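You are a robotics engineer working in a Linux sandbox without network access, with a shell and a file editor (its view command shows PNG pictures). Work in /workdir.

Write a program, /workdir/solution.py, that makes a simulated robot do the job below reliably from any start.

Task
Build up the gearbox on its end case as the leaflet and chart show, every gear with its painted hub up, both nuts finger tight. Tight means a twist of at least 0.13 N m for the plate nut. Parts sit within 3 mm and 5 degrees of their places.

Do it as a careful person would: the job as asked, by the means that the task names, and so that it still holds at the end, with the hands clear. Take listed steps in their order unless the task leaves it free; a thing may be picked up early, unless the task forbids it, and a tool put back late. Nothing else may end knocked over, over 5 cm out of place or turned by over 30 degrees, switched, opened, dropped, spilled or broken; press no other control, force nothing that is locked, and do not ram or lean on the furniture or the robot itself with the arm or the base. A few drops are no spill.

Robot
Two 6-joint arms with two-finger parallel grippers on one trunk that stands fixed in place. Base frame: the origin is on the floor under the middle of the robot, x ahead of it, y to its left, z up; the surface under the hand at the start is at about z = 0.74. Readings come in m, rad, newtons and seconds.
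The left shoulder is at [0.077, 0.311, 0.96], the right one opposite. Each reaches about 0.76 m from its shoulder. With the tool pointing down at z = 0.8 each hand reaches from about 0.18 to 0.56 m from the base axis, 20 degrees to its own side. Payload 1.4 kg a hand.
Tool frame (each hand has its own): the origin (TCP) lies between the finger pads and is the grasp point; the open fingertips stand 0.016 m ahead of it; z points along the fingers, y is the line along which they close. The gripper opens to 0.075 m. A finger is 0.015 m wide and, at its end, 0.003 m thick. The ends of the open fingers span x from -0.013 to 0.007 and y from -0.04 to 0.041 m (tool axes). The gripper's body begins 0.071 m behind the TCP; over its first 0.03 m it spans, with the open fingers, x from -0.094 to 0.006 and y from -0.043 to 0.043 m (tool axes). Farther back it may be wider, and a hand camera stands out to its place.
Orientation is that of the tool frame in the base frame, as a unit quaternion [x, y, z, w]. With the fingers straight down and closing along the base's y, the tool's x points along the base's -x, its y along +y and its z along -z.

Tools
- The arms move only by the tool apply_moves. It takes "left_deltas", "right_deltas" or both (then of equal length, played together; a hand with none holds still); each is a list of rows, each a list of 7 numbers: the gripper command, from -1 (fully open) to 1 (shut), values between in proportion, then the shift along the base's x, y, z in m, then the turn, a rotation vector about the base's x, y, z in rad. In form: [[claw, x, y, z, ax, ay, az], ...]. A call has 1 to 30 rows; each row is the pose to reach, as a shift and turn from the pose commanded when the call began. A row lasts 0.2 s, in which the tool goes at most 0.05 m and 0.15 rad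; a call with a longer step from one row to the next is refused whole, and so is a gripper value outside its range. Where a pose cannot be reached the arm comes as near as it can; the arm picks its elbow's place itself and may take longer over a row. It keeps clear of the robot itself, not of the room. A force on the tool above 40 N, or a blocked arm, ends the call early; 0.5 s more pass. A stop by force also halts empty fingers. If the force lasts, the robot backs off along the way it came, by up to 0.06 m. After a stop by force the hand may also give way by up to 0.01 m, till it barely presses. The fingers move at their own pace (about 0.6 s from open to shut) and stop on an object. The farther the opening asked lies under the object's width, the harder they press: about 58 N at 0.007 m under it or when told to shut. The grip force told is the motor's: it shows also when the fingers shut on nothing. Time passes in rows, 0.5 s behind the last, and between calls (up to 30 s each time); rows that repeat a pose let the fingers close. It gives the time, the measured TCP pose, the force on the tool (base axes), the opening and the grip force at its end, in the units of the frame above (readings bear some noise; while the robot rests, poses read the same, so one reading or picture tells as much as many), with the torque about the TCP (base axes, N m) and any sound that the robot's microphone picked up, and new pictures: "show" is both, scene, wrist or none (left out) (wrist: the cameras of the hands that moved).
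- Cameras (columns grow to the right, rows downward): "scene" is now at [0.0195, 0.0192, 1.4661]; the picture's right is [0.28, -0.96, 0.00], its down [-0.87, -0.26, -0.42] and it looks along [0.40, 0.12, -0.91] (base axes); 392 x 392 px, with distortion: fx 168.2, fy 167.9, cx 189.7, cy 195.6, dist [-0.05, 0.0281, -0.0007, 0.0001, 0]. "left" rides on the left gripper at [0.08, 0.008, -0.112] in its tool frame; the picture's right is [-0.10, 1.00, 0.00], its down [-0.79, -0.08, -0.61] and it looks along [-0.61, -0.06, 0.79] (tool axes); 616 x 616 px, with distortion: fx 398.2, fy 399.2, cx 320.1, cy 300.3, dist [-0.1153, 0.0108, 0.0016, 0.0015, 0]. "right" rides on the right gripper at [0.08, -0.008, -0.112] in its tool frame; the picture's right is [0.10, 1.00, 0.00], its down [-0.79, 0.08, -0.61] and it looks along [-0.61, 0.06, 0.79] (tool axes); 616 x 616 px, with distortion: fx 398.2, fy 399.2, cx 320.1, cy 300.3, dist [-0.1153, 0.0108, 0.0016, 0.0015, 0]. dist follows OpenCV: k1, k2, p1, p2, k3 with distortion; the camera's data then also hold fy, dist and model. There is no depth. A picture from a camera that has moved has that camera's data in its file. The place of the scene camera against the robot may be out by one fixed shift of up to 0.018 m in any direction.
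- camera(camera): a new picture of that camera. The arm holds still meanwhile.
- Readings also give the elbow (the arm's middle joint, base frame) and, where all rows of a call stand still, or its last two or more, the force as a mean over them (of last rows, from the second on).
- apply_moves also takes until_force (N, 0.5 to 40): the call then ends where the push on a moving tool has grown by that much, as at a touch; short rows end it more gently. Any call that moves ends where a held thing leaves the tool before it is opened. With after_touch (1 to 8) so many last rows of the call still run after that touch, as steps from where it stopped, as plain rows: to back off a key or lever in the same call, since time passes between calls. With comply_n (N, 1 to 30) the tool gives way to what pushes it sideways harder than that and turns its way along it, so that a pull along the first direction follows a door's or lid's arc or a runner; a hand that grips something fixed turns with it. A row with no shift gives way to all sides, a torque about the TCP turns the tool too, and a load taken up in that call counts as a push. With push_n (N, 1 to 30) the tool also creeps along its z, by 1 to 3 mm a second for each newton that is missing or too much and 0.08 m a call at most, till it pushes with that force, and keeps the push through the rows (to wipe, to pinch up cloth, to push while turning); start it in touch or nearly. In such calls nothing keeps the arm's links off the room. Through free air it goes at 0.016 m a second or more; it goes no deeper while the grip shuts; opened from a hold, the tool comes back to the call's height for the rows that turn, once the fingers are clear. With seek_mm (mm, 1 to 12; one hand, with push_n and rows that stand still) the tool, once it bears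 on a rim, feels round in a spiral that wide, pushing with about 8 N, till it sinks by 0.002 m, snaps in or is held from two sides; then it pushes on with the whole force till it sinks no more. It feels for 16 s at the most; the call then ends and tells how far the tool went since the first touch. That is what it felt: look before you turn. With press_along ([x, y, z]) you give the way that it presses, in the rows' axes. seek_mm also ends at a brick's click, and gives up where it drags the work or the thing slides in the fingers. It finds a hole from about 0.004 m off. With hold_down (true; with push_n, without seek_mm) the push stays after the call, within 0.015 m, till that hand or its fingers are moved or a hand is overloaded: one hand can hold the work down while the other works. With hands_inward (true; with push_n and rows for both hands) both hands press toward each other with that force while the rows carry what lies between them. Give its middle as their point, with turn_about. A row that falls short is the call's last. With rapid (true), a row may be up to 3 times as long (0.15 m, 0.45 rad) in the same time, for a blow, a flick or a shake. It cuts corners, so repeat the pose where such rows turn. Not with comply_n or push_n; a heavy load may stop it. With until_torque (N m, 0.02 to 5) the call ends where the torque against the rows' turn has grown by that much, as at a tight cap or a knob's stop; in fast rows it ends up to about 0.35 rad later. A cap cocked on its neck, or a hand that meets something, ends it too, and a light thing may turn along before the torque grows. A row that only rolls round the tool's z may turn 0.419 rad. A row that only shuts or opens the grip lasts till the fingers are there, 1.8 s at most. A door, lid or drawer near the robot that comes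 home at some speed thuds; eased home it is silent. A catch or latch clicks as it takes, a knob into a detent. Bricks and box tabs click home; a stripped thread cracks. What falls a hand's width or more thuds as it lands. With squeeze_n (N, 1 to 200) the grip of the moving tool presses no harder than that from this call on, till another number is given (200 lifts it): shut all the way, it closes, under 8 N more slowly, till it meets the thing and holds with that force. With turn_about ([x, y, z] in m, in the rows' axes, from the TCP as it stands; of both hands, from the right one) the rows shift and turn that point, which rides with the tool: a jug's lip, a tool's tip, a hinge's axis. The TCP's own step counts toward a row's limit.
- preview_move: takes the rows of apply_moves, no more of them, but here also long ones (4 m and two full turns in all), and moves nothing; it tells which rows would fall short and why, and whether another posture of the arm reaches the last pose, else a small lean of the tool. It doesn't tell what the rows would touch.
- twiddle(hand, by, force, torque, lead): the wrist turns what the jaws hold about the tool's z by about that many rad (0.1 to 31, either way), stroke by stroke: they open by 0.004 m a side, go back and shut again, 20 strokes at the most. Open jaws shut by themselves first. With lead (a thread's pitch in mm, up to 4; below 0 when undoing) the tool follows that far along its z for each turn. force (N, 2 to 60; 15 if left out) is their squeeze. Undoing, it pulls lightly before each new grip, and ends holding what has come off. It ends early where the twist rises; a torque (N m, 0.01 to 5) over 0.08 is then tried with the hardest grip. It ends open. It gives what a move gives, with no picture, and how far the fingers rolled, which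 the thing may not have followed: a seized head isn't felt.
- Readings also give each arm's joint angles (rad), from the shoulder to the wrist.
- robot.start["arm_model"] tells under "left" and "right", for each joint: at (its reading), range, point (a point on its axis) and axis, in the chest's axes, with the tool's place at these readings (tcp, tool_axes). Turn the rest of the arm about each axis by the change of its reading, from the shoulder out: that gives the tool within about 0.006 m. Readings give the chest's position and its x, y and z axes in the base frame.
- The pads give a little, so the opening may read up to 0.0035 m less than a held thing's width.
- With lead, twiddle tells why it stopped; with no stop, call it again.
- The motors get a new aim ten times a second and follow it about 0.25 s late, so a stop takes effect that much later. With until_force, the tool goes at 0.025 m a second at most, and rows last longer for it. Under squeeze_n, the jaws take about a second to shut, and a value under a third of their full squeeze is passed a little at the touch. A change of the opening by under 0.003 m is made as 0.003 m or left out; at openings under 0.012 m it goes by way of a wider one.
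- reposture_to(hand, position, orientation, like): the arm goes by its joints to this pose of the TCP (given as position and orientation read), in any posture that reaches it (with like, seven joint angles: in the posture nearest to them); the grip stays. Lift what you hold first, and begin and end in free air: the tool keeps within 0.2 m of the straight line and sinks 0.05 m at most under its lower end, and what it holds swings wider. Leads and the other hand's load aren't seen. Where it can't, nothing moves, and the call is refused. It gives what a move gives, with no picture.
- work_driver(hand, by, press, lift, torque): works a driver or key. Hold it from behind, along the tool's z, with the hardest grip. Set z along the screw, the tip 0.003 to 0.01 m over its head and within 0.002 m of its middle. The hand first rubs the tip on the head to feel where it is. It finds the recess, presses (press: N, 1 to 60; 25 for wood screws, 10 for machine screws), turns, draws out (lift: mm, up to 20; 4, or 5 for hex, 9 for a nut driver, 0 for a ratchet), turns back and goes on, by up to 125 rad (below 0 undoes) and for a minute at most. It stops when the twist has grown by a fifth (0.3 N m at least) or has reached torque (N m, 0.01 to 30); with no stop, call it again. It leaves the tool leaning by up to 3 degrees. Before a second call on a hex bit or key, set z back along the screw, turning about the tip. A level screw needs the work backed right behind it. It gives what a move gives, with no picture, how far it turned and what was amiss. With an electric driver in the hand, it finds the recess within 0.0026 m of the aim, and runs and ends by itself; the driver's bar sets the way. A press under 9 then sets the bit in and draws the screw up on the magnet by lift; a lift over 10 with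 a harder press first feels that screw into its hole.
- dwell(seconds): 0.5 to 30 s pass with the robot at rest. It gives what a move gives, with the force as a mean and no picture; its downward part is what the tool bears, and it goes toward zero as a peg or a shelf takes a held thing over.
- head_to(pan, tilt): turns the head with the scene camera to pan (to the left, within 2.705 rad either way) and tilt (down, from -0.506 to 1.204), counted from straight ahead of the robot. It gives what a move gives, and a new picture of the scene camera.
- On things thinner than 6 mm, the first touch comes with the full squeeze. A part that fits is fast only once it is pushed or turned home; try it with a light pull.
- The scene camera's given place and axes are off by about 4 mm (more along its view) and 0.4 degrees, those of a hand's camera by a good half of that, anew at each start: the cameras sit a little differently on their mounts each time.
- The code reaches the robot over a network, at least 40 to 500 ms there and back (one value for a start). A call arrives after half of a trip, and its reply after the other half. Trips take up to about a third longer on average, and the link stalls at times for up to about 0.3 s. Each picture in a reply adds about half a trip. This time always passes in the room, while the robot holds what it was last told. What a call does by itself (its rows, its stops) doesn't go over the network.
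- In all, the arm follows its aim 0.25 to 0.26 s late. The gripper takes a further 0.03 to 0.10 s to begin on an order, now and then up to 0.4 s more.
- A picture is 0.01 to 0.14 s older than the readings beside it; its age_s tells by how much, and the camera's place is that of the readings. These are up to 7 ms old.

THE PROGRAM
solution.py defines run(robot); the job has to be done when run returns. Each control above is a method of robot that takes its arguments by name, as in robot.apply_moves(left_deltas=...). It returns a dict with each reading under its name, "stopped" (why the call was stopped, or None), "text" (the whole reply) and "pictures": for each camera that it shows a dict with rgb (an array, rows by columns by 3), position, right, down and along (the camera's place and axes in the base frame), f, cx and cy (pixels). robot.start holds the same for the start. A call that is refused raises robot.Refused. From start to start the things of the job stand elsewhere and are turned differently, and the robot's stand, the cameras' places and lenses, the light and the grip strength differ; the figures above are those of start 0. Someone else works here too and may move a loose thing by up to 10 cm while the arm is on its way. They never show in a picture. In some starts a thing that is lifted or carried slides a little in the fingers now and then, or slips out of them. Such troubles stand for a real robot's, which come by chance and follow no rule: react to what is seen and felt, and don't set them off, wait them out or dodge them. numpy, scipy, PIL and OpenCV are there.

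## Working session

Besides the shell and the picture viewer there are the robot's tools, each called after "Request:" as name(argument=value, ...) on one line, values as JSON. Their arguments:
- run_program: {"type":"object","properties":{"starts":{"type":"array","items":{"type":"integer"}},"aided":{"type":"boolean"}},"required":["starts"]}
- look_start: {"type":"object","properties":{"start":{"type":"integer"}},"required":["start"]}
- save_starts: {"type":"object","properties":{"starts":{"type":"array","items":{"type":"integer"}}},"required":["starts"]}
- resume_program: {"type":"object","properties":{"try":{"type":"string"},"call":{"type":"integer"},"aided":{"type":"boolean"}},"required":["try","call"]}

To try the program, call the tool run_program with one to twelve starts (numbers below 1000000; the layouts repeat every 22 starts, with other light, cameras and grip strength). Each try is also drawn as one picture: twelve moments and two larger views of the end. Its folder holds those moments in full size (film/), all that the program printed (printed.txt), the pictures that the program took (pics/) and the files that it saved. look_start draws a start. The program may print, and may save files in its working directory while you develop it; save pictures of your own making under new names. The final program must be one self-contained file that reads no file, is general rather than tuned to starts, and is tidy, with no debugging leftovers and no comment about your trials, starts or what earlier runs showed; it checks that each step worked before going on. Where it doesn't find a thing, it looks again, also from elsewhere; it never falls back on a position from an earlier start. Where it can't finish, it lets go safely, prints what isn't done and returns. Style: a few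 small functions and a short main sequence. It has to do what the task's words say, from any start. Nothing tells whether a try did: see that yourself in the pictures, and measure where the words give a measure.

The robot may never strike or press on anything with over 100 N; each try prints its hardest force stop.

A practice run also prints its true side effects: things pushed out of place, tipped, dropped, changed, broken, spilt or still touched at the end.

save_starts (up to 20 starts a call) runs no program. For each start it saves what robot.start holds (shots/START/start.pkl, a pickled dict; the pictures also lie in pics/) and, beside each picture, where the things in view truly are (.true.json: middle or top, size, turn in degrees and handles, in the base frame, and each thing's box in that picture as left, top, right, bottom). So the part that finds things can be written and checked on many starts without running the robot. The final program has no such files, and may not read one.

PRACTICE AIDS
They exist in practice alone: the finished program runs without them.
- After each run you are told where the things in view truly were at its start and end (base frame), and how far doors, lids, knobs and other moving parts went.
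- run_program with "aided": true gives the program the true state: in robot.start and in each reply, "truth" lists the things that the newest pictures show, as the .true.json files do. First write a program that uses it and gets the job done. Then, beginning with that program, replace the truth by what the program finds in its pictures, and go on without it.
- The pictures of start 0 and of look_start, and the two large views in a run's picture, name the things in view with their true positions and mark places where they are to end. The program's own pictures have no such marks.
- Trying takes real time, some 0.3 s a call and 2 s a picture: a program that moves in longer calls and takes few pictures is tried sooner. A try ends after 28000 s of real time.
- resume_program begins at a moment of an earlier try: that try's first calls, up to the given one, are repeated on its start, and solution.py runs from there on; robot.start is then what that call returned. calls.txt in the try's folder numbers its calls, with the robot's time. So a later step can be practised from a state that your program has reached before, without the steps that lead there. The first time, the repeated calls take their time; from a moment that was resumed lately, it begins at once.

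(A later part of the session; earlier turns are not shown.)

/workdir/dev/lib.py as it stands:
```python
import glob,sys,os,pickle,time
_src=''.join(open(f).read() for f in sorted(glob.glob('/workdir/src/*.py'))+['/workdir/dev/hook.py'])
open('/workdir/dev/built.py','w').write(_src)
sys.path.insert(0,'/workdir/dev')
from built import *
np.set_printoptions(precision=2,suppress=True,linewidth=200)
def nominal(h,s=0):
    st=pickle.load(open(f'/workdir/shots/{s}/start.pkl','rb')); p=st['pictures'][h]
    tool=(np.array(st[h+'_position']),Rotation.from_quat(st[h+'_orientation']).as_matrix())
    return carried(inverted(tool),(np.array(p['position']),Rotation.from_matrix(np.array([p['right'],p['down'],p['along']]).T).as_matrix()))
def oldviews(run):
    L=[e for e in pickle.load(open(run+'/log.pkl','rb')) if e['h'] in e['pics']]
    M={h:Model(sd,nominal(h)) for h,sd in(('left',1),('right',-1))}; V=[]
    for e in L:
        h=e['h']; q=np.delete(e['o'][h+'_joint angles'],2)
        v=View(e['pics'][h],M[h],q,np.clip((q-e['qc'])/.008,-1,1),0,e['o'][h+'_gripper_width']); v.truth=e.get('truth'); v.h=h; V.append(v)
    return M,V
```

```bash
cd /workdir && cat src/d_find.py
```

```text
# ---------------------------------------------------------------- finding things

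def band(inner, outer):
    return lambda x, y: (inner ** 2 <= x * x + y * y) & (x * x + y * y <= outer ** 2)


def frame(inner, outer):
    return lambda x, y: ~((abs(x) < inner[0]) & (abs(y) < inner[1])) & (abs(x) < outer[0]) & (abs(y) < outer[1])


def twin(shape, apart):
    return lambda x, y: shape(x, abs(y) - apart)


@dataclass(frozen=True, eq=False)
class Kind:
    """A kind of part: it is held by its neck, above its floor. Its looks are (height, colour class, area) in mm.
    A part that has fallen over is a kind of its own, in whose frame the `proper` kind has the pose `lie`."""
    name: str
    radius: float
    height: float
    neck: float
    floor: float
    mass: float
    looks: tuple
    proper: object = None
    lie: tuple = (np.zeros(3), np.eye(3))


def gear(paint, teeth):
    neck, floor, face = (15, 10, (10, "grey", band(17, teeth - 2))) if teeth > 20 else (teeth, 0, (5, "grey", band(14, 18)))
    return Kind(paint + " gear", (teeth + 1) * MM, 20 * MM, neck * MM, floor * MM, teeth ** 2 * 2.9e-4,
                ((20, paint, band(12.4, 14.8)), (20, "dark", band(0, 8)), (5, "wood", band(teeth + 7, teeth + 13)), face))


WHITE, YELLOW, GREEN, BLUE, ORANGE, RED = (gear(paint, teeth) for paint, teeth in (
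    ("white", 18), ("yellow", 23), ("green", 27), ("blue", 31), ("orange", 35), ("red", 40)))
PAINTED = YELLOW, GREEN, BLUE, ORANGE, RED
SLEEVE = Kind("sleeve", 14 * MM, 10 * MM, 14 * MM, 0, 0.02,
              ((10, "dark", band(10.8, 13.2)), (5, "wood", band(19, 25))))
HUB = Kind("brass hub", 28 * MM, 10 * MM, 28 * MM, 0, 0.15,
           ((10, "grey", band(12.5, 18.5)), (10, "brass", band(21.5, 26.5)), (5, "wood", band(34, 40))))
BEARING = Kind("bearing", 21 * MM, 12 * MM, 21 * MM, 0, 0.08,
               ((12.5, "pink", band(14.5, 18)), (12.5, "grey", band(10.8, 12)), (5, "wood", band(27, 33))))
NUT = Kind("nut", 11 * MM, 13 * MM, 8.5 * MM, 4.5 * MM, 0.02,
           ((12.5, "dark", band(0, 3.5)), (12.5, "brass", band(6.3, 8.3)), (12.5, "lit", band(6.3, 8.3)),
            (5, "wood", band(14, 18)), (5, "wood", band(16, 22))))
PLATE = Kind("plate", 112 * MM, 10 * MM, 7.5 * MM, 0, 0.25,
             ((10, "grey", frame((22, 54), (27, 106))), (10, "grey", twin(band(23, 27), 29)),
              (5, "ground", twin(band(0, 14), 29)), (5, "wood", frame((34, 114), (42, 122)))))
CASE = Kind("case", 150 * MM, 163 * MM, 0, 0, 0,
            ((5, "dark", frame((62, 118), (76, 126))), (5, "wood", frame((84, 134), (94, 144))),
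             (20, "grey", frame((0, 0), (35, 90)))))


def upset(kind, **changes):
    return replace(kind, name="upset " + kind.name, proper=kind, **{"lie": (UP * kind.height, rot_y(np.pi)), **changes})


def upset_gear(kind):
    """A gear on its hub is taken by its teeth."""
    rim = kind.radius / MM
    return upset(kind, neck=(rim - 1) * MM, floor=8 * MM,
                 looks=((20, "steel", band(11.5, 16)), (20, "steel", band(11.5, rim - 3)), (20, "dark", band(0, 8)),
                        (15, "ground", band(rim + 5, rim + 11))))


def lump(size):
    """The looks of a small thing that may lie on any face."""
    return ((size, "odd", band(0, 0.7 * size)), (size, "lit", band(0.4 * size, 0.8 * size)),
            (5, "ground", band(1.6 * size, 2 * size)), (5, "ground", band(1.8 * size, 2.4 * size)))


def lying(kind, size, foot, R, **changes):
    return replace(kind, name="lying " + kind.name, height=2 * kind.radius, looks=lump(size), proper=kind,
                   lie=(np.array(foot) * MM, R), **changes)


# The stubby parts may also come to rest on their sides; they are righted by a quarter turn at a time.
LYING = {NUT: lying(NUT, 10, (-7, 0, 11.5), rot_y(1.825) @ rot_z(np.pi / 2), neck=9.5 * MM, floor=3 * MM),
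         WHITE: lying(WHITE, 16, (-6, 0, 19), rot_y(1.78), floor=11 * MM)}
UPSET = {NUT: upset(NUT, neck=11 * MM), **{kind: upset_gear(kind) for kind in (WHITE, *PAINTED) if 2 * kind.radius < FULL_OPENING}}


def tumbles(kind, step):
    """The ways in which a stubby part may have fallen, as kinds and headings that many degrees apart."""
    return [(UPSET[kind], 0), *product([LYING[kind]], np.radians(np.arange(0, 360, step)))]


def ramp(values, low, high):
    return np.clip((values - low) / (high - low), 0, 1)


def colour_class(colours, name):
    """From 0 to 1: how well each colour fits the class of that name."""
    wood = woodiness(colours)
    hue, saturation, value = cv2.split(cv2.cvtColor(colours, cv2.COLOR_RGB2HSV))

    def tinted(middle, width, least):
        near = ramp(abs((hue - middle + 180) % 360 - 180), width * 1.4, width * 0.8)
        return near * ramp(saturation, least - 0.1, least + 0.05) * ramp(value, 0.15, 0.3)

    if name in PAINTS:
        return tinted(*PAINTS[name])
    pale = ramp(saturation, 0.36, 0.22)
    if name == "brass":
        golden = tinted(50, 16, 0.15) * ramp(value, 0.3, 0.45) * (1 - 0.8 * wood)
        return np.maximum(golden, pale * ramp(value, 0.8, 1.0))
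    dark = ramp(value, 0.55, 0.35)
    return {"wood": wood, "odd": 1 - wood, "ground": np.maximum(wood, 0.8 * dark), "dark": dark, "lit": 1 - dark,
            "white": pale * ramp(value, 0.45, 0.65), "steel": pale * ramp(value, 0.25, 0.4),
            "grey": np.maximum(pale, ramp(value, 0.4, 0.25))}[name]


PAINTS = {"red": (0, 12, 0.45), "pink": (0, 22, 0.25), "orange": (24, 10, 0.35), "yellow": (54, 10, 0.35),
          "green": (135, 35, 0.3), "blue": (220, 30, 0.3)}


class Plan:
    """The colour classes on the bench as seen from above, fused over views."""

    def __init__(self, views, low, high, cell):
        self.views, self.low, self.cell, self.open = views, np.array(low), cell, 1.0
        self.shape, self.layers = tuple(((high - self.low) / cell).astype(int)), {}

    def sights(self, height):
        """Each view with the part of the grid that it covers, the pixels there and how well they are seen."""
        for view in self.views:
            first, last = (np.clip(((c - self.low) / self.cell).astype(int), 0, self.shape) for c in view.footprint())
            if (last > first + 1).all():
                corner, eye = self.low + first * self.cell, view.pose[0] - UP * BENCH
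                pixels = view.from_above(corner, last - first, self.cell, height * MM)
                x, y = (np.float32(corner[k] - eye[k] + self.cell * np.arange(last[k] - first[k])) for k in (0, 1))
                near = 1 / (x[:, None] ** 2 + y ** 2 + np.float32(eye[2] ** 2))
                weight = view.sample(view.clear, pixels) * near * near * near * np.float32(0.1 * eye[2] ** 4)
                yield view, np.s_[first[0]:last[0], first[1]:last[1]], pixels, weight

    def layer(self, height, name):
        """A colour class at that height, and how well each cell is seen."""
        if (height, name) not in self.layers:
            total, seen = np.zeros((2, *self.shape), np.float32)
            for view, part, pixels, weight in self.sights(height):
                total[part] += view.sample(colour_class(view.colours()[:PALM_ROW], name), pixels) * weight
                seen[part] += weight
            self.layers[height, name] = np.uint8([255 * total / (seen + 1e-9), 255 * np.minimum(seen / 0.02, 1)])
        return self.layers[height, name] / np.float32(255)

    def scores(self, kind, yaw=0.0):
        """From 0 to 1 for each cell: how much it looks like the middle of such a thing."""
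        reach = int((kind.radius + 16 * MM) / self.cell)
        steps = np.arange(-reach, reach + 1) * self.cell / MM
        x, y = (spread(steps, steps) @ rot_z(yaw)[:2, :2]).T
        score = 1.0
        for height, name, area in kind.looks:
            kernel = area(x, y).reshape(len(steps), -1).astype(np.float32)
            share, seen = self.layer(height, name)
            fits, seen = (cv2.filter2D(image * self.open, -1, kernel / kernel.sum()) for image in (share * seen, seen))
            score = score * np.clip(fits / np.maximum(seen, 0.4 if name == "wood" else 0.7), 0, 1)
        return score

    def cells(self, points):
        """Column and row of these places."""
        return np.rint((np.asarray(points)[..., :2] - self.low) / self.cell).astype(np.int32)[..., ::-1]

    def places(self, mask):
        return self.low + np.argwhere(mask) * self.cell

    def bare(self):
        """Where the bench top is seen to be bare."""
        wood, seen = self.layer(5, "wood")
        return (wood * seen > 0.8).astype(np.uint8)

    def bench(self):
        """The outline of the largest stretch of bench top, as corners."""
        _, labels, stats, _ = cv2.connectedComponentsWithStats(cv2.morphologyEx(self.bare(), cv2.MORPH_OPEN, disc(0.01 / self.cell)))
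        return cv2.convexHull(self.places(labels == 1 + stats[1:, -1].argmax()).astype(np.float32))[:, 0]

    def within(self, outline, taken=()):
        """From now on only what lies inside an outline counts, and off the discs (x, y, radius) that are taken."""
        self.open = cv2.fillConvexPoly(np.zeros(self.shape, np.float32), self.cells(outline), 1)
        for x, y, radius in taken:
            cv2.circle(self.open, self.cells((x, y)).tolist(), round(radius / self.cell), 0, -1)
        return self

    def find(self, kind, count=1, yaws=(0.0,), doubtful=()):
        """The best places for such things, as (score, position, yaw); doubtful places count less."""
        all_scores = np.array([self.scores(kind, yaw) for yaw in yaws])
        scores, found = all_scores.max(0) * cv2.erode(self.open, disc(min(0.6 * kind.radius, 12 * MM) / self.cell)), []
        for place in doubtful:
            scores *= cv2.circle(np.ones_like(scores), self.cells(place).tolist(), int(12 * MM / self.cell), 0.65, -1)
        for _ in range(count):
            at, score = peak(scores)
            row, column = np.rint(at).astype(int)
            found.append((score, self.low + at * self.cell, yaws[all_scores[:, row, column].argmax()]))
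            cv2.circle(scores, (int(column), int(row)), int(1.5 * kind.radius / self.cell), 0, -1)
        return found


# ---------------------------------------------------------------- measuring by edges

def arc(x, y, z, radius, middle=0.0, half=np.pi, count=28):
    """Points on a level circle, each with the edge's direction there."""
    a = middle + half * (2 * (np.arange(count) + 0.5) / count - 1)
    return np.c_[x + radius * np.cos(a), y + radius * np.sin(a), z + 0 * a, -np.sin(a), np.cos(a), 0 * a]


def segment(a, b, count):
    a, b = np.array(a), np.array(b)
    return np.c_[a + (b - a) * ((np.arange(count) + 0.5) / count)[:, None], np.tile(unit(b - a), (count, 1))]


def bearing_of(vector):
    return np.arctan2(vector[1], vector[0])


def flanks(x, y, low, high, radius, eye, count):
    """The two upright edges of a cylinder, as seen from `eye`."""
    way = eye[:2] - (x, y)
    angles = bearing_of(way) + np.arccos(min(1, radius / length(way))) * np.array([-1, 1])
    feet = np.c_[x + radius * np.cos(angles), y + radius * np.sin(angles)]
    return np.vstack([segment([*foot, low], [*foot, high], count) for foot in feet])


def rectangle(half_x, half_y, z, count):
    corners = np.array([[-1, -1, 1], [1, -1, 1], [1, 1, 1], [-1, 1, 1]]) * [half_x, half_y, z]
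    return np.vstack([segment(a, b, count) for a, b in zip(corners, np.roll(corners, -1, 0))])


def block_outline(half_x, half_y, height, eye):
    """The outline of a flat block: its foot on the sides that face the eye, its top on the others."""
    edges = rectangle(half_x, half_y, height, 20)
    edges[np.cross(eye - edges[:, :3], edges[:, 3:])[:, 2] > 0, 2] = 0
    return edges


def trace(view, image, points, directions, reach):
    """The strongest edge near each point: its pixel, its normal, and whether there is one."""
    pixels = view.project(points)
    along = unit(view.project(points + directions * 1e-4) - pixels)
    normals, steps = along[:, ::-1] * [-1, 1], np.arange(-reach - 1, reach + 1.1, 0.5)
    profile = sum(view.sample(image, (pixels + k * along)[:, None] + normals[:, None] * steps[:, None]) for k in (-1, 0, 1))
    slope, steps = length(profile[:, 2:] - profile[:, :-2]) / 3, steps[1:-1]
    crests = np.where(slope[:, 1:-1] >= np.maximum(slope[:, :-2], slope[:, 2:]), slope[:, 1:-1], 0)
    best = (crests * np.exp(-0.8 * (steps[1:-1] / reach) ** 2)).argmax(1) + 1
    before, top, after = (slope[np.arange(len(best)), best + k] for k in (-1, 0, 1))
    offset = steps[best] + np.clip((before - after) / (2 * (before - 2 * top + after) - 1e-9), -1, 1) / 2
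    return pixels + normals * offset[:, None], normals, view.sees(points) & (crests.max(1) > 0.025)


def fit_edges(views, outline, pose, doubt, reaches, paint=False):
    """Shifts and turns a thing, within `doubt`, till its outline lies on edges; gives its pose and the share that does."""
    x, doubt = np.zeros(6), np.array(doubt) + 1e-6
    for reach in reaches:
        now, found = shifted(pose, x), []
        for view in views:
            edges = outline(placed(inverted(now), view.pose[0]))
            pixels, normals, good = trace(view, view.contrasts(paint), placed(now, edges[:, :3]), edges[:, 3:] @ now[1].T, reach)
            found.append((view, edges[good, :3], pixels[good], normals[good]))

        def misses(by):
            moved = shifted(pose, by)
            return np.concatenate([((v.project(placed(moved, p)) - at) * n).sum(1) for v, p, at, n in found])

        for _ in range(4):
            miss, slopes = jacobian(misses, x)
            weight = 1 / (1 + (miss / (reach / 4)) ** 2)
            x -= np.linalg.solve((slopes.T * weight) @ slopes + np.diag(doubt ** -2.0),
                                 slopes.T @ (weight * miss) + x / doubt ** 2)
    now = shifted(pose, x)
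    shown = sum(v.sees(placed(now, outline(placed(inverted(now), v.pose[0]))[:, :3])).sum() for v in views)
    return now, (abs(misses(x)) < 0.8).sum() / max(shown, 12)


def standing(position, yaw=0.0, height=0.0):
    return np.r_[position[:2], BENCH + height], rot_z(yaw)


Post = namedtuple("Post", "x y radius foot top")


def post(*sizes):
    return Post(*np.array(sizes) * MM)


SHORT, LEFT, RIGHT = post(-35.5, 49.5, 9.9, 30, 54), post(0, 29, 9.9, 30, 157), post(0, -29, 9.9, 30, 157)
PILLARS = [post(0, y, 11, 20, 143) for y in (92, -92)]
STUDS = [post(0, y, 4.9, 153, 163) for y in (92, -92)]
MIDDLE = post(0, 0, 0, 143, 163)


def case_outline(eye, covered=0.0, capped=False):
    """The case's edges; the long shafts are hidden up to the height `covered`, the pillars' tops if it is capped."""
    edges, cap = [block_outline(78 * MM, 128 * MM, 8 * MM, eye)], np.eye(6)[2] * MIDDLE.foot
    for x, y, radius, foot, top in (LEFT, RIGHT):
        edges += [arc(x, y, top, 7.85 * MM), flanks(x, y, np.clip(covered, 70 * MM, top - 4 * MM), top - 3 * MM, radius, eye, 12)]
    edges += [arc(x, y, top, 4 * MM, count=14) for x, y, _, _, top in STUDS]
    if capped:
        edges += [part_outline(PLATE, eye - cap[:3]) + cap]
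    else:
        edges += [arc(x, y, top, 10 * MM, bearing_of(eye[:2] - (x, y)), 2.2) for x, y, _, _, top in PILLARS]
    return np.vstack(edges + ([] if covered > SHORT.top else [arc(SHORT.x, SHORT.y, SHORT.top, 7.85 * MM)]))


def hexagon():
    """The corners of the nut's top, and the edges between them."""
    corners = arc(0, 0, NUT.height, NUT.neck / np.cos(np.pi / 6), np.pi / 6, count=6)[:, :3]
    return corners, [segment(a, b, 5) for a, b in zip(corners, np.roll(corners, -1, 0))]


def unhidden(edges, eye, solid):
    """The edges that a part does not itself hide from the eye; `solid` tells which points (in mm) lie in it."""
    sight = edges[:, None, :3] / MM + unit(eye - edges[:, :3])[:, None] * np.arange(1, 30)[:, None]
    return edges[~solid(sight, length(sight[..., :2]), sight[..., 2]).any(1)]


def fallen_nut_outline(eye):
    """The nut's edges for an eye on any side; its flange has a rounded rim."""
    (corners, sides), rim = hexagon(), arc(0, 0, 1.2 * MM, 10.3 * MM, count=40)
    out = unit(np.cross(rim[:, 3:], eye - rim[:, :3]))
    rim[:, :3] += 1.25 * MM * out * np.sign((out * rim[:, :3])[:, :2].sum(1, keepdims=True))
    bores = [arc(0, 0, z * MM, radius * MM, count=18) for z, radius in ((13, 5), (0, 5.9))]
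    edges = np.vstack(sides + [segment(c * [1, 1, 0.25], c, 5) for c in corners] + bores + [rim])
    flats = arc(0, 0, 0, 1, count=6)[:3, :3].T
    return unhidden(edges, eye, lambda p, r, z: (r < 10.5) & (z > 0.3) & (z < np.where(abs(p @ flats).max(2) < 8.2, 12.7, 2.2)))


def fallen_gear_outline(eye):
    """The white gear's edges, but for its teeth, for an eye on any side."""
    rims = [arc(0, 0, z * MM, radius * MM) for z, radius in ((20, 15.1), (19.7, 10.4), (0.3, 10.4))]
    edges = np.vstack(rims + [flanks(0, 0, 11 * MM, 19.5 * MM, 15.2 * MM, eye, 5)])
    return unhidden(edges, eye, lambda p, r, z: (abs(z - 10) < 9.7) & (r > 10.8) & (r < np.where(z < 10, 17.5, 14.9)))


def part_outline(kind, eye):
    """A part's edges in its own frame: the origin under its middle, z up."""
    near = bearing_of(eye)

    def ring(z, radius, side=0, half=np.pi, y=0):
        return arc(0, y * MM, z * MM, radius * MM, near + side * np.pi, half, int(9 * half))

    if kind.proper in LYING:
        edges = (fallen_nut_outline if kind.proper is NUT else fallen_gear_outline)(placed(inverted(kind.lie), eye))
        return np.c_[placed(kind.lie, edges[:, :3]), edges[:, 3:] @ kind.lie[1].T]
    if kind.proper:
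        return np.vstack([ring(20, 10.7, 0, 1.5), ring(19.4, 10.3, 1, 1.5)])
    if kind is PLATE:
        holes = [ring(10, radius, y=y) for y, radius in ((29, 21.35), (-29, 21.35), (92, 5.15), (-92, 5.15))]
        return np.vstack([block_outline(28 * MM, 108 * MM, kind.height, eye)] + holes)
    if kind is NUT:
        corners, sides = hexagon()
        sides += [segment(c * [1, 1, 0.3], c * [1, 1, 0.85], 5) for c in corners if np.cos(bearing_of(c) - near) > -0.45]
        return np.vstack(sides + [ring(13, 5), ring(0, 11, 0, 1)] + [ring(1.3, 11.55, side, 0.9) for side in (0.45, -0.45)])
    steep = eye[2] - kind.height > 0.1 * length(eye)
    if kind is SLEEVE:
        wall, edges = (1, 9, 13.9), [ring(10, 13.1, 1, 1.2), ring(0.1, 13.8, 0, 1.3), ring(10, 11.2, 0, 0.7)]
        edges += [ring(0.8, 10.2, 1, 0.7)] if eye[2] > 0.55 * length(eye) else []
    elif kind is HUB:
        wall, edges = (0, 10, 28), [ring(10, 28, 1, 1.5), ring(0, 27.8, 0, 1), ring(10, 11.2), ring(10, 20), ring(10, 27.9, 0, 1.5)]
    elif kind is BEARING:
        wall, edges = (1, 11, 21), [ring(12, 20, 1, 1.1), ring(0.65, 21, 0, 1.2), ring(12, 13.25), ring(12, 17.9), ring(11, 10.2, 1, 1.2)]
    else:
        bore = [ring(20, 10.5, 0, 1.2), ring(19.2, 10.25, 1, 1.5)] if kind is WHITE else [ring(20, 12.1)]
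        wall, edges = (12.5, 19.5, 15.2), [ring(20, 15.1, 1, 1.4), ring(11.4, 15.2, 0, 1.3)] + bore
    return np.vstack(edges[:None if steep else 2] + [flanks(0, 0, *np.array(wall) * MM, eye, 6)])


def likeliest(view, outline, pose, moves, paint):
    """The one of these shifts and turns of a thing that puts its outline on the most edges."""
    edges = outline(placed(inverted(pose), view.pose[0]))
    points, ways = edges[:, :3] @ pose[1].T, edges[:, 3:] @ pose[1].T
    along = unit(view.project(pose[0] + points + ways * 1e-4) - view.project(pose[0] + points))
    moved = points @ Rotation.from_rotvec(moves[:, 3:]).as_matrix().transpose(0, 2, 1) + (pose[0] + moves[:, :3])[:, None]
    pixels = view.project(moved.reshape(-1, 3)).reshape(len(moves), -1, 2)
    image = cv2.GaussianBlur(view.contrasts(paint), (0, 0), 0.8) / 8
    across, down = (view.sample(cv2.Sobel(image, -1, *way) * view.clear[..., None], pixels) for way in ((1, 0), (0, 1)))
    slope = length(down * along[:, :1] - across * along[:, 1:])
    return shifted(pose, moves[np.tanh(slope / 0.025).mean(1).argmax()])


def measure(view, outline, pose, moves, doubt, paint=False):
    """Where a thing lies in a close picture, at or near this pose, and the share of its outline that was found."""
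    stayed = fit_edges([view], outline, pose, doubt, (4, 3, 2), paint)
    moved = fit_edges([view], outline, likeliest(view, outline, pose, moves, paint), np.array(doubt) * 2, (3, 2, 2), paint)
    return moved if moved[1] > max(stayed[1] + 0.1, 0.48) else stayed


def sketch(view, gear):
    """The white gear at a pose, roughly painted as the view would show it: how grey, how white and how blue."""
    teeth, hub = (0, 10, 17, (1, 0.2, 0.4)), (10, 20, 15.2, (1, 1, 0.9))
    far, near, face = (teeth, hub, 20) if placed(inverted(gear), view.pose[0])[2] > 10 * MM else (hub, teeth, 0)
    image = np.tile(np.float32([0, 0, 0.5]), (*view.clear.shape, 1))
    mirror = [(0, 0, 16, (1, 0.5, 0.55))] if gear[1][2, 2] < -0.9 else []
    for low, high, radius, shade in (far, near, *mirror, (face, face, 10.5, (1, 0, 0.3))):
        rims = view.project(placed(gear, np.vstack([arc(0, 0, z * MM, radius * MM)[:, :3] for z in (low, high)])))
        cv2.fillConvexPoly(image, cv2.convexHull(np.rint(rims).astype(np.int32)), shade)
    return image


def white_gear_lies(view, position):
    """For each way in which the white gear may lie near a place: how well that fits a close picture, its kind and pose."""
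    colours = np.where(view.clear[..., None], view.colours(), BENCH_TINT)
    grey = cv2.morphologyEx(colour_class(colours, "grey"), cv2.MORPH_CLOSE, disc(6))
    picture = np.float32(np.dstack([grey, colour_class(colours, "white"), colours[..., 2]]))
    for kind, yaw in [(WHITE, 0), *tumbles(WHITE, 10)]:
        middle = position + UP * kind.height / 2
        pixel, half = view.project(middle[None])[0], int(25 * MM * view.focal[0] / length(middle - view.pose[0]))
        images = (picture, 4 * half), (sketch(view, carried((position, rot_z(yaw)), kind.lie)), 2 * half)
        at, score = peak(cv2.matchTemplate(*(cv2.getRectSubPix(image, (size, size), pixel.tolist()) for image, size in images),
                                           cv2.TM_CCOEFF_NORMED))
        way = view.pose[1] @ view.rays(pixel + at[::-1] - half)[0]
        yield score, kind, (position - middle + view.pose[0] + way * (middle - view.pose[0])[2] / way[2], rot_z(yaw))
```

```bash
cd /workdir && cat src/g_bench.py src/f_plan.py
```

```text
# ---------------------------------------------------------------- what lies where

STOCK = {PLATE: 1, WHITE: 1, YELLOW: 2, GREEN: 2, BLUE: 2, ORANGE: 1, RED: 1, BEARING: 2, HUB: 2, SLEEVE: 4, NUT: 2}
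AREA = (0.12, -0.55), (0.9, 0.9)
REACH = cv2.convexHull(np.float32(np.vstack([arc(SHOULDER[0], y, 0, 0.76)[:, :2] for y in (SHOULDER[1], -SHOULDER[1])])))[:, 0]
# The robot's own trunk and the feet of its arms, with room to spare, as cylinders: x, y, radius, top over the bench.
TRUNK = [(0.13, y, 0.05, 0.14) for y in np.linspace(-0.41, 0.41, 28)] + [(0.06, y, 0.09, 0.27) for y in (0.3, -0.3)]
# Looks over the bench: x, y, z of the tool, heading and lean in degrees. The last one is the arm's resting place.
LOOKS = {"left": [(0.42, 0.54, 1.0, 15, 20), (0.36, 0.50, 0.98, 60, 5), (0.40, 0.40, 0.98, -45, 20), (0.44, 0.30, 1.0, 0, 22),
                  (0.44, 0.12, 1.0, -25, 20), (0.36, 0.24, 0.98, -90, 8), (0.25, 0.20, 1.0, -5, 0), RESTS[1]],
         "right": [(0.43, -0.34, 1.0, -5, 20), (0.34, -0.28, 0.98, -55, 5), (0.40, -0.22, 0.98, 55, 20), (0.45, -0.12, 1.0, 0, 22),
                   (0.42, 0.02, 1.0, 25, 20), (0.35, -0.08, 0.98, 100, 8), (0.25, -0.06, 1.0, 10, 0), RESTS[-1]]}


def look_pose(x, y, z, heading, lean):
    return np.array([x, y, z]), facing(np.radians(heading), np.radians(lean))


@dataclass(eq=False)
class Part:
    """A part with its pose: in the base frame, or in the tool's while it is held. It is `down` once a close look
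    has shown how it fell over."""
    kind: Kind
    pose: tuple
    down: bool = False

    def sort(self):
        """Its kind, whichever way up it is."""
        return self.kind.proper or self.kind

    def cylinders(self):
        x, y, z = self.pose[0] - UP * BENCH
        if self.kind is PLATE:
            spots = placed(self.pose, spread([-18 * MM, 0, 18 * MM], np.linspace(-98, 98, 15) * MM, [0]))
            return [(x, y, 12 * MM, z + PLATE.height) for x, y, _ in spots]
        return [(x, y, self.kind.radius, z + 10 * MM), (x, y, min(self.kind.neck, 15 * MM), z + self.kind.height)]

    def squared(self, yaw):
        """The nearest heading at which the jaws meet its flats, if it has any."""
        step = {**dict.fromkeys([PLATE, *LYING.values()], np.pi), NUT: np.pi / 3}.get(self.kind)
        return yaw + (bearing_of(self.pose[1][:, 0]) - yaw + step / 2) % step - step / 2 if step else yaw

    def hull(self):
        """Points round the part, in its own frame."""
        if self.kind is PLATE:
            return np.vstack([rectangle(28 * MM, 108 * MM, z, 12)[:, :3] for z in (0, PLATE.height)])
        rings = (0, self.kind.radius), (10 * MM, self.kind.radius), (self.kind.height, self.kind.neck)
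        return np.vstack([arc(0, 0, z, radius, count=16)[:, :3] for z, radius in rings])

    def measure(self, view, pose, moves, doubt):
        return measure(view, lambda eye: part_outline(self.kind, eye), pose, moves, doubt, self.kind in PAINTED)

    def balls(self, tool):
        points = placed(carried(tool, self.pose), self.hull())
        return np.c_[points, np.zeros(len(points))]


class Bench:
    """The map of the bench, the case, the loose parts and whatever else stands in the way."""

    def __init__(self, views):
        self.grains = calibrate(views)
        plan = Plan(views, *AREA, 3 * MM)
        self.outline = cv2.intersectConvexConvex(plan.bench(), REACH)[1][:, 0]
        score, position, yaw = plan.within(self.outline).find(CASE, 1, np.radians(np.arange(-14, 15, 2)))[0]
        if score < 0.25:
            raise Trouble("the end case is not in sight")
        self.case = fit_edges(views, case_outline, standing(position, yaw), [0.01, 0.01, 0, 0, 0, 0.05], (8, 5, 3, 2))[0]
        self.parts, self.built, self.nuts, self.duds, self.walls = [], [], [], [], []
        for view in views:
            self.hide_case(view)
        self.search(views, 0.2)
        self.walls = self.find_walls(plan)

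    def at(self, post, height=0.0):
        """The place on a post's axis at that height over the bench."""
        return placed(self.case, np.r_[post[:2], height])

    def hide_case(self, view):
        for post in (LEFT, RIGHT, *PILLARS, *STUDS):
            view.hide(placed(self.case, np.vstack([arc(*post[:2], z, post[2] + 2 * MM)[:, :3] for z in post[3:]])))
        for part in self.built:
            view.hide(placed(part.pose, np.vstack([part.hull() + off for off in spread(*[(-3 * MM, 3 * MM)] * 3)])))

    def taken(self, margin=0.0):
        """Discs (x, y, radius) over the loose parts, the case and what lies behind the walls."""
        behind = [(x + back, y, radius) for x, y, radius, _ in self.walls for back in (-0.01, 0.03, 0.07, 0.11)]
        cylinders = [c for part in self.parts for c in part.cylinders()] + self.case_cylinders() + behind
        return [(x, y, radius + margin) for x, y, radius, *_ in cylinders]

    def missing(self):
        """How many parts of each kind are unaccounted for."""
        return Counter(STOCK) - Counter(part.sort() for part in self.parts + self.built)

    def crowded(self, part, but=None):
        """Whether another loose part is known to lie at this one's place."""
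        return any(length(other.pose[0] - part.pose[0]) < 18 * MM for other in self.parts if other is not but)

    def forget(self, *parts):
        """Gives up parts that are not where they seemed to be."""
        self.parts = [part for part in self.parts if part not in parts]
        self.duds += parts

    def search(self, views, least, fallen=False):
        """Adds the missing parts that these views show."""
        coarse, fine = Plan(views, *AREA, 3 * MM), Plan(views, *AREA, 1.25 * MM)
        for kind, count in self.missing().items():
            plan, yaws = (coarse, np.radians(np.arange(-90, 90, 3))) if kind is PLATE else (fine, (0.0,))
            plan.within(self.outline, self.taken())
            duds = [part.pose[0] for part in self.duds if part.sort() is kind]
            lies = [(kind, 1)] + [(ways[kind], 0.7) for ways in (UPSET, LYING) if fallen and kind in ways]
            finds = [(score * trust, Part(lie, standing(*place)))
                     for lie, trust in lies for score, *place in plan.find(lie, count, yaws, duds)]
            for score, part in sorted(finds, key=lambda find: -find[0]):
                note('   found', part.kind.name, '%.2f' % score, part.pose[0] * 1e3)
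                if score > least and self.missing()[kind] and not self.crowded(part):
                    self.parts.append(Part(kind, part.pose) if kind in LYING else part)

    def find_walls(self, plan):
        """Whatever stands at the back of the bench, as a row of cylinders on the first cells that hide its top."""
        wood, seen = plan.layer(5, "wood")
        hidden = ((wood < 0.3) & (seen > 0.5)).astype(np.uint8)
        for x, y, radius in self.taken(15 * MM):
            cv2.circle(hidden, plan.cells((x, y)).tolist(), int(radius / plan.cell), 0, -1)
        hidden = cv2.morphologyEx(hidden, cv2.MORPH_OPEN, disc(4))
        hidden[:plan.cells(self.case[0])[1] + 30] = 0
        feet = [plan.low + plan.cell * np.array([hidden[:, k].argmax(), k]) for k in range(0, plan.shape[1], 5) if hidden[:, k].any()]
        return [(x + 0.02 + back, y, 0.02, top) for x, y in feet for back, top in ((0, 0.05), (0.008, 0.12), (0.02, 0.27))]

    def case_cylinders(self):
        rim = [(x, y, 9 * MM, 13 * MM) for x, y in rectangle(70 * MM, 120 * MM, 0, 16)[:, :2]]
        body = [(x, y, 40 * MM, 21 * MM) for x, y in spread([-0.02, 0.02], np.linspace(-0.075, 0.075, 5))]
        posts = [(x, y, radius, top) for x, y, radius, _, top in (SHORT, LEFT, RIGHT, *PILLARS, *STUDS)]
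        return [(*self.at(np.array(c))[:2], *c[2:]) for c in rim + body + posts]

    def obstacles(self, but=None):
        parts = [c for part in self.parts + self.built if part is not but for c in part.cylinders()]
        return np.array(TRUNK + self.walls + self.case_cylinders() + parts)

    def free_places(self, kind):
        """Poses on the bench that leave room round such a part."""
        obstacles, spots = self.obstacles(), spread(np.arange(0.2, 0.6, 0.025), np.arange(-0.4, 0.6, 0.025))
        for spot, yaw in product(spots, np.radians(np.arange(0, 180, 22.5)) if kind is PLATE else [0.0]):
            own = np.array(Part(kind, standing(spot, yaw)).cylinders())
            room = cdist(own[:, :2], obstacles[:, :2]) - obstacles[:, 2] - own[:, 2:3]
            if room.min() > 20 * MM and all(cv2.pointPolygonTest(self.outline, c[:2], True) > c[2] + 0.03 for c in own):
                yield standing(spot, yaw)

    def seat(self, post):
        """The height at which the next part on a post comes to rest."""
        below = [part for part in self.built if length((part.pose[0] - self.at(post))[:2]) < 5 * MM]
        return post.foot + sum(part.kind.height for part in below)

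    def add(self, kind, post):
        self.built.append(Part(kind, (self.at(post, self.seat(post)), self.case[1])))


def survey(arms):
    """Each hand looks over its side of the bench and comes to rest; if the case does not show, again from elsewhere."""
    for arm in arms:
        arm.rise_to(1.02)
        arm.reposture(arm.aim_for(look_pose(*LOOKS[arm.hand][-1])))
    for higher in (0, 0.03, -0.02):
        with suppress(Trouble):
            views = []
            for arm in arms:
                for look in LOOKS[arm.hand]:
                    aims = arm.between(arm.aim, arm.aim_for(raised(look_pose(*look), higher)))
                    arm.play(aims + aims[-1:] * 2, look=True)
                    views.append(arm.view)
            return Bench(views)
    raise Stuck("the end case was not found")
# ---------------------------------------------------------------- keeping clear, and choosing grips

def finger_points():
    """Points over one finger's inner and outer face."""
    points = []
    for z, back in zip(np.linspace(16, -50, 10), (-4, -12, -21, -30, -39, -52, -72, -94, -94, -94)):
        for x in np.linspace(back, 6, int((6 - back) / 10) + 2):
            points += [(x, 0, z), (x, 3 + (16 - z) * 0.3 * np.interp(x, (back, 0), (0.3 if z > -35 else 1, 1)), z)]
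    return np.array(points) * MM


FINGER_SKIN = finger_points()
# Balls that fill the gripper's body, its camera and the wrist: x, y, z, radius.
BODY = np.r_[np.c_[spread(np.linspace(-88, 0, 9), np.linspace(-39, 39, 7), [-68, -86]), np.full(126, 7)],
             [(-44, 0, z, 36) for z in (-115, -140, -166)],
             [(x, y, z, 14) for x, z in ((25, -120), (50, -120), (84, -116), (84, -124)) for y in (-10, 10)]] * MM
# Where each hand rests: x, y, z of the tool, heading and lean in degrees.
RESTS = {1: (0.25, 0.52, 1.0, 5, 3), -1: (0.25, -0.34, 1.0, 0, 3)}
LEANS = np.radians([-20, -10, 0, 10, 20, 25, 30, 35, 40, 44, 48, 51, 54, 57])
CROSSWISE = {PLATE: 56 * MM, LYING[WHITE]: WHITE.height}


def balls(side, pose, q, gap):
    """The hand and forearm as balls (x, y, z, radius) in the base frame."""
    skin = np.vstack(fingers(FINGER_SKIN, gap))
    elbow, wrist, palm = linkage(side, q)[1][2:5]
    limb = np.r_[np.linspace(elbow, wrist, 6), [(wrist + palm) / 2]]
    return np.c_[np.r_[placed(pose, np.r_[skin, BODY[:, :3]]), limb], np.r_[np.zeros(len(skin)), BODY[:, 3], [0.042] * 7]]


def clearance(side, balls, obstacles):
    """The least room between an arm's balls and upright cylinders (x, y, radius, top), the other arm at rest, or the bench."""
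    other = np.linspace(SHOULDER[:2] * [1, -side], RESTS[-side][:2], 5)
    obstacles = np.r_[obstacles, [(x, y, 0.11, 0.6) for x, y in other]]
    near = obstacles[cdist(obstacles[:, :2], balls[::9, :2]).min(1) < 0.16]
    beside, above = cdist(balls[:, :2], near[:, :2]) - near[:, 2], balls[:, 2:3] - BENCH - near[:, 3]
    room = np.hypot(np.maximum(beside, 0), np.maximum(above, 0)) + np.minimum(np.maximum(beside, above), 0)
    room = np.minimum(room.min(1, initial=1.0), np.where(balls[:, 3] > 0, balls[:, 2] - BENCH, 1.0))
    return (room - balls[:, 3]).min()


def in_hand(kind, lean):
    """A part's pose in the tool's frame when it is held with this lean, the fingertips on its floor."""
    R = facing(0, lean)
    corner = np.array([3.5 * (lean - 0.9), 0, max(0, -9.5 * lean)]) * MM + UP * kind.floor
    return inverted((corner - R @ [5.5 * MM, 0, 16 * MM], R))


def makeshift(kind, lean):
    """A hold that only serves to take a part from an awkward place: crosswise, or short of a far part's middle."""
    change = (np.zeros(3), rot_z(np.pi / 2)) if kind in CROSSWISE else (np.array([3 * MM * (lean > 0.6), 0, 0]), np.eye(3))
    return carried(in_hand(kind, lean), change)


def rolled(part):
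    """For a held part that had fallen over: how nearly upright a roll of the hand can bring it (1 is fully),
    and the bench under it then, as a pose in the tool's frame."""
    proper = Part(part.kind.proper, carried(part.pose, part.kind.lie))
    axis, (leans, ahead) = proper.pose[1][:, 2], ((-0.55, 0.95), 0) if proper.kind in LYING else ((-1.03,), 32 * MM)
    R = max((facing(0, lean).T for lean in leans), key=lambda R: axis @ R[:, 2])
    hull = placed(proper.pose, proper.hull()) @ R
    floor = min(hull[:, 2].min(), (FINGER_SKIN @ R)[:, 2].min() - 2 * MM)
    return axis @ R[:, 2], (R @ [hull[:, 0].mean() + ahead, 0, floor], R)


def thickness(kind, inner):
    """How thick a part is between the jaws."""
    return CROSSWISE[kind] if kind in CROSSWISE and abs(inner[1][1, 0]) > 0.7 else 2 * kind.neck


def lean_of(inner):
    return np.arctan2(-inner[1][0, 2], -inner[1][2, 2])


def holding(inner, place, yaw):
    """The tool's pose at which a held part stands upright at a place."""
    return carried((place, rot_z(yaw)), inverted(inner))


@dataclass
class Site:
    """Where a part is taken or left, at one of the `yaws` if any are given. The jaws open by `spare`; the hand comes
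    down by `rise`, may stop short by one of the `falls`, turns by `swing` either way, and needs `room` all round."""
    place: np.ndarray
    obstacles: np.ndarray
    spare: float
    yaws: tuple = ()
    rise: float = 40 * MM
    falls: tuple = (0.0,)
    swing: float = 0.0
    room: float = 3 * MM


Grip = namedtuple("Grip", "cost arm inner yaw fall")


def cheapest(grips):
    return min(grips, key=lambda grip: grip.cost)


def strain(arm, pose):
    """How awkward a pose is for the arm."""
    q = arm.model.readings_for(pose)
    if slack(q) < 0.05:
        return np.inf
    return 0.05 / slack(q) + 3 * max(0, 1.1 - q[2]) ** 2 + (q[4] - np.pi / 2) ** 2 + 0.1 * q[5] ** 2


def best_grip(arm, kind, inner, site):
    """The best heading for an arm that holds a part so at a site; its cost is infinite if there is none."""
    tries, best, gap = [], Grip(np.inf, arm, inner, 0, 0), thickness(kind, inner) + site.spare
    for yaw in site.yaws or bearing_of(site.place - arm.model.shoulder) + np.radians(np.arange(-105, 106, 7.5)):
        poses = [holding(inner, site.place, yaw + by) for by in {-site.swing, 0, site.swing}]
        cost = max(strain(arm, raised(pose, by)) for pose in poses for by in (0, site.rise))
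        tries.append((cost + 2.5 * (lean_of(inner) - 0.4) ** 2, yaw, poses))
    for (cost, yaw, poses), fall in product(sorted(tries, key=lambda t: t[0]), site.falls):
        if cost + 20 * fall < best.cost:
            room = min(clearance(arm.side, balls(arm.side, low, arm.model.readings_for(low), gap), site.obstacles)
                       for low in (raised(pose, fall) for pose in poses))
            if room > site.room:
                best = cheapest([best, Grip(cost + 20 * fall + max(0, 1 - room / 0.01) ** 2 * 2, arm, inner, yaw, fall)])
    return best


def grips(arms, kind, site, hold=in_hand, leans=LEANS):
    """The possible ways to hold a part at a site, the best first."""
    ways = [best_grip(arm, kind, hold(kind, lean), site) for arm in arms for lean in leans]
    return sorted((grip for grip in ways if grip.cost < np.inf), key=lambda grip: grip.cost)


def route(arm, pose, obstacles):
    """Commands for a way to a pose that rises over everything in between, and the least room along it."""
    start, best = arm.tool(), (-1.0, None)
    for height, draw in spread([0.965, 1.0, 1.04], [0, 0.08, 0.16]):
        tops = []
        for position, R in (start, pose):
            out = (position - arm.model.shoulder) * [1, 1, 0]
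            back = min(draw, max(length(out) - 0.35, 0)) * out / length(out)
            tops.append((np.r_[(position - back)[:2], max(height, position[2])], R))
        up, down = ([arm.aim_for(p) for p in arm.line(*leg, 0.035)] for leg in ((start, tops[0]), (tops[1], pose)))
        aims, room = arm.through(up[1:] + down[:1] + down), 20 * MM
        for q in aims[len(arm.through(up[1:2])) - 1:]:
            tool = arm.model.tool(q + arm.droop(q, arm.load()))
            ends = min(length((tool[0] - start[0])[:2]), length(tool[0] - pose[0]))
            body = np.vstack([balls(arm.side, tool, q, arm.opening)] + ([arm.held.balls(tool)] if arm.held else []))
            room = min(room, clearance(arm.side, body, obstacles) + max(0, 20 * MM - ends / 4))
        best = max(best, (room, aims), key=lambda b: b[0])
        if room > 19 * MM:
            break
    return best
```

```bash
cd /workdir && sed -n 128,146p runs/068_start121/log.txt | cut -c1-200; cat dev/ov.py; python dev/ov.py 3 150 2 runs/068_start121/k237_see.pkl runs/068_start121/k279_see.pkl runs/068_start121/k376_see.pkl
```

```text
#    seat 0.68 [-0.1  1.6 -0.2 -0.  -0.   0. ]
61 190.8 apply_moves {'left_deltas': 7, 'show': 'none'} None []
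#   > brass hub left True cost 1.4 [ 25.  -31.1] [387.1 102.7]
#   room 20
62 194.8 apply_moves {'left_deltas': 11, 'show': 'wrist'} None []
#    loc 98 [-1.5  0.1 -0.8  1.7  3.5 -0.6]
#    see 0.97 brass hub [-0.1 -0.  -0.2 -0.  -0.   0. ]
63 196.9 apply_moves {'left_deltas': 5, 'show': 'none'} None []
64 199.5 apply_moves {'left_deltas': 9, 'show': 'none'} None []
#    poise [ 1.1  0.1 12.1] [ 4.7  2.  -0.   3.2 -3.1  3.1]
65 201.5 apply_moves {'left_deltas': 6, 'show': 'none'} None []
#    landed [-0.9 -2.1  0.2 -1.1  6.6 -0.8]
66 203.1 apply_moves {'left_deltas': 3, 'show': 'none', 'squeeze_n': 100} None []
#    down [-0.4 -1.3 -0.   4.1  4.7 -0.6] width 54.9 [-3.2, 1.8, 2.7]
#   room 20
67 206.6 apply_moves {'left_deltas': 15, 'show': 'none'} stopped in row 8 (left hand): the held thing left the tool; the commanded pose is now the measured one ['heard: thud', 'stopped in row 8 (left 
# Trying again: the brass hub slipped out
68 207.8 apply_moves {'left_deltas': 2, 'show': 'none'} None []
69 208.8 reposture_to {'hand': 'left', 'position': [0.4025525606231575, 0.08595832668017798, 0.9796911988848631], 'like': [0.5429993722911526, 0.25798925990772226, 0.0, 1.5529987007362884, 0.883039042
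import sys; sys.path.insert(0,'/workdir/dev')
from lib import *
def crop(view,centre,sets,half=70,sc=4,label='',gamma=.7):
    c=np.clip(view.project(centre[None])[0].astype(int),half,616-half); x0,y0=c-half
    im=cv2.resize(view.rgb[y0:y0+2*half,x0:x0+2*half],None,fx=sc,fy=sc,interpolation=cv2.INTER_CUBIC)
    im=np.ascontiguousarray((255*(im[...,::-1]/255.)**gamma).astype(np.uint8))
    for pts,col in sets:
        for p in view.project(pts): cv2.circle(im,tuple(np.rint((p-(x0,y0)+.5)*sc-.5).astype(int).tolist()),1,col,-1)
    im=np.ascontiguousarray(im[::-1,::-1]); cv2.putText(im,label,(3,14),0,.5,(0,0,255),1); return im
def sheet(ims,cols,out='/workdir/pics/m.png'):
    ims=list(ims)
    while len(ims)%cols: ims.append(ims[0]*0)
    cv2.imwrite(out,np.vstack([np.hstack(ims[i:i+cols]) for i in range(0,len(ims),cols)]))
def outl(view,kind,pose): return placed(pose,part_outline(kind,placed(inverted(pose),view.pose[0]))[:,:3])
def caseo(view,case): return placed(case,case_outline(placed(inverted(case),view.pose[0]))[:,:3])
def show(f,**k):
    o=undump(f); v=o[0]; lab=f.split('/')[-2][4:]+f.split('/')[-1][:-4]
    if '_see' in f or '_grip' in f: return crop(v,o[1].pose[0]+UP*.01,[(outl(v,o[1].kind,o[1].pose),(255,0,255))],label=lab,**k)
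    if '_over' in f:
        P=carried(v.tool(),o[1].pose); return crop(v,P[0],[(outl(v,o[1].kind,P),(255,0,255)),(caseo(v,o[2]),(0,255,0))],label=lab,**k)
    if '_after' in f: return crop(v,o[1][-1].pose[0]+UP*.01,[(outl(v,o[1][-1].kind,o[1][-1].pose),(255,0,255)),(caseo(v,o[2]),(0,255,0))],label=lab,**k)
if __name__=='__main__':
    cols,half,sc=map(int,sys.argv[1:4])
    sheet([show(f,half=half,sc=sc) for f in sys.argv[4:]],cols)
```

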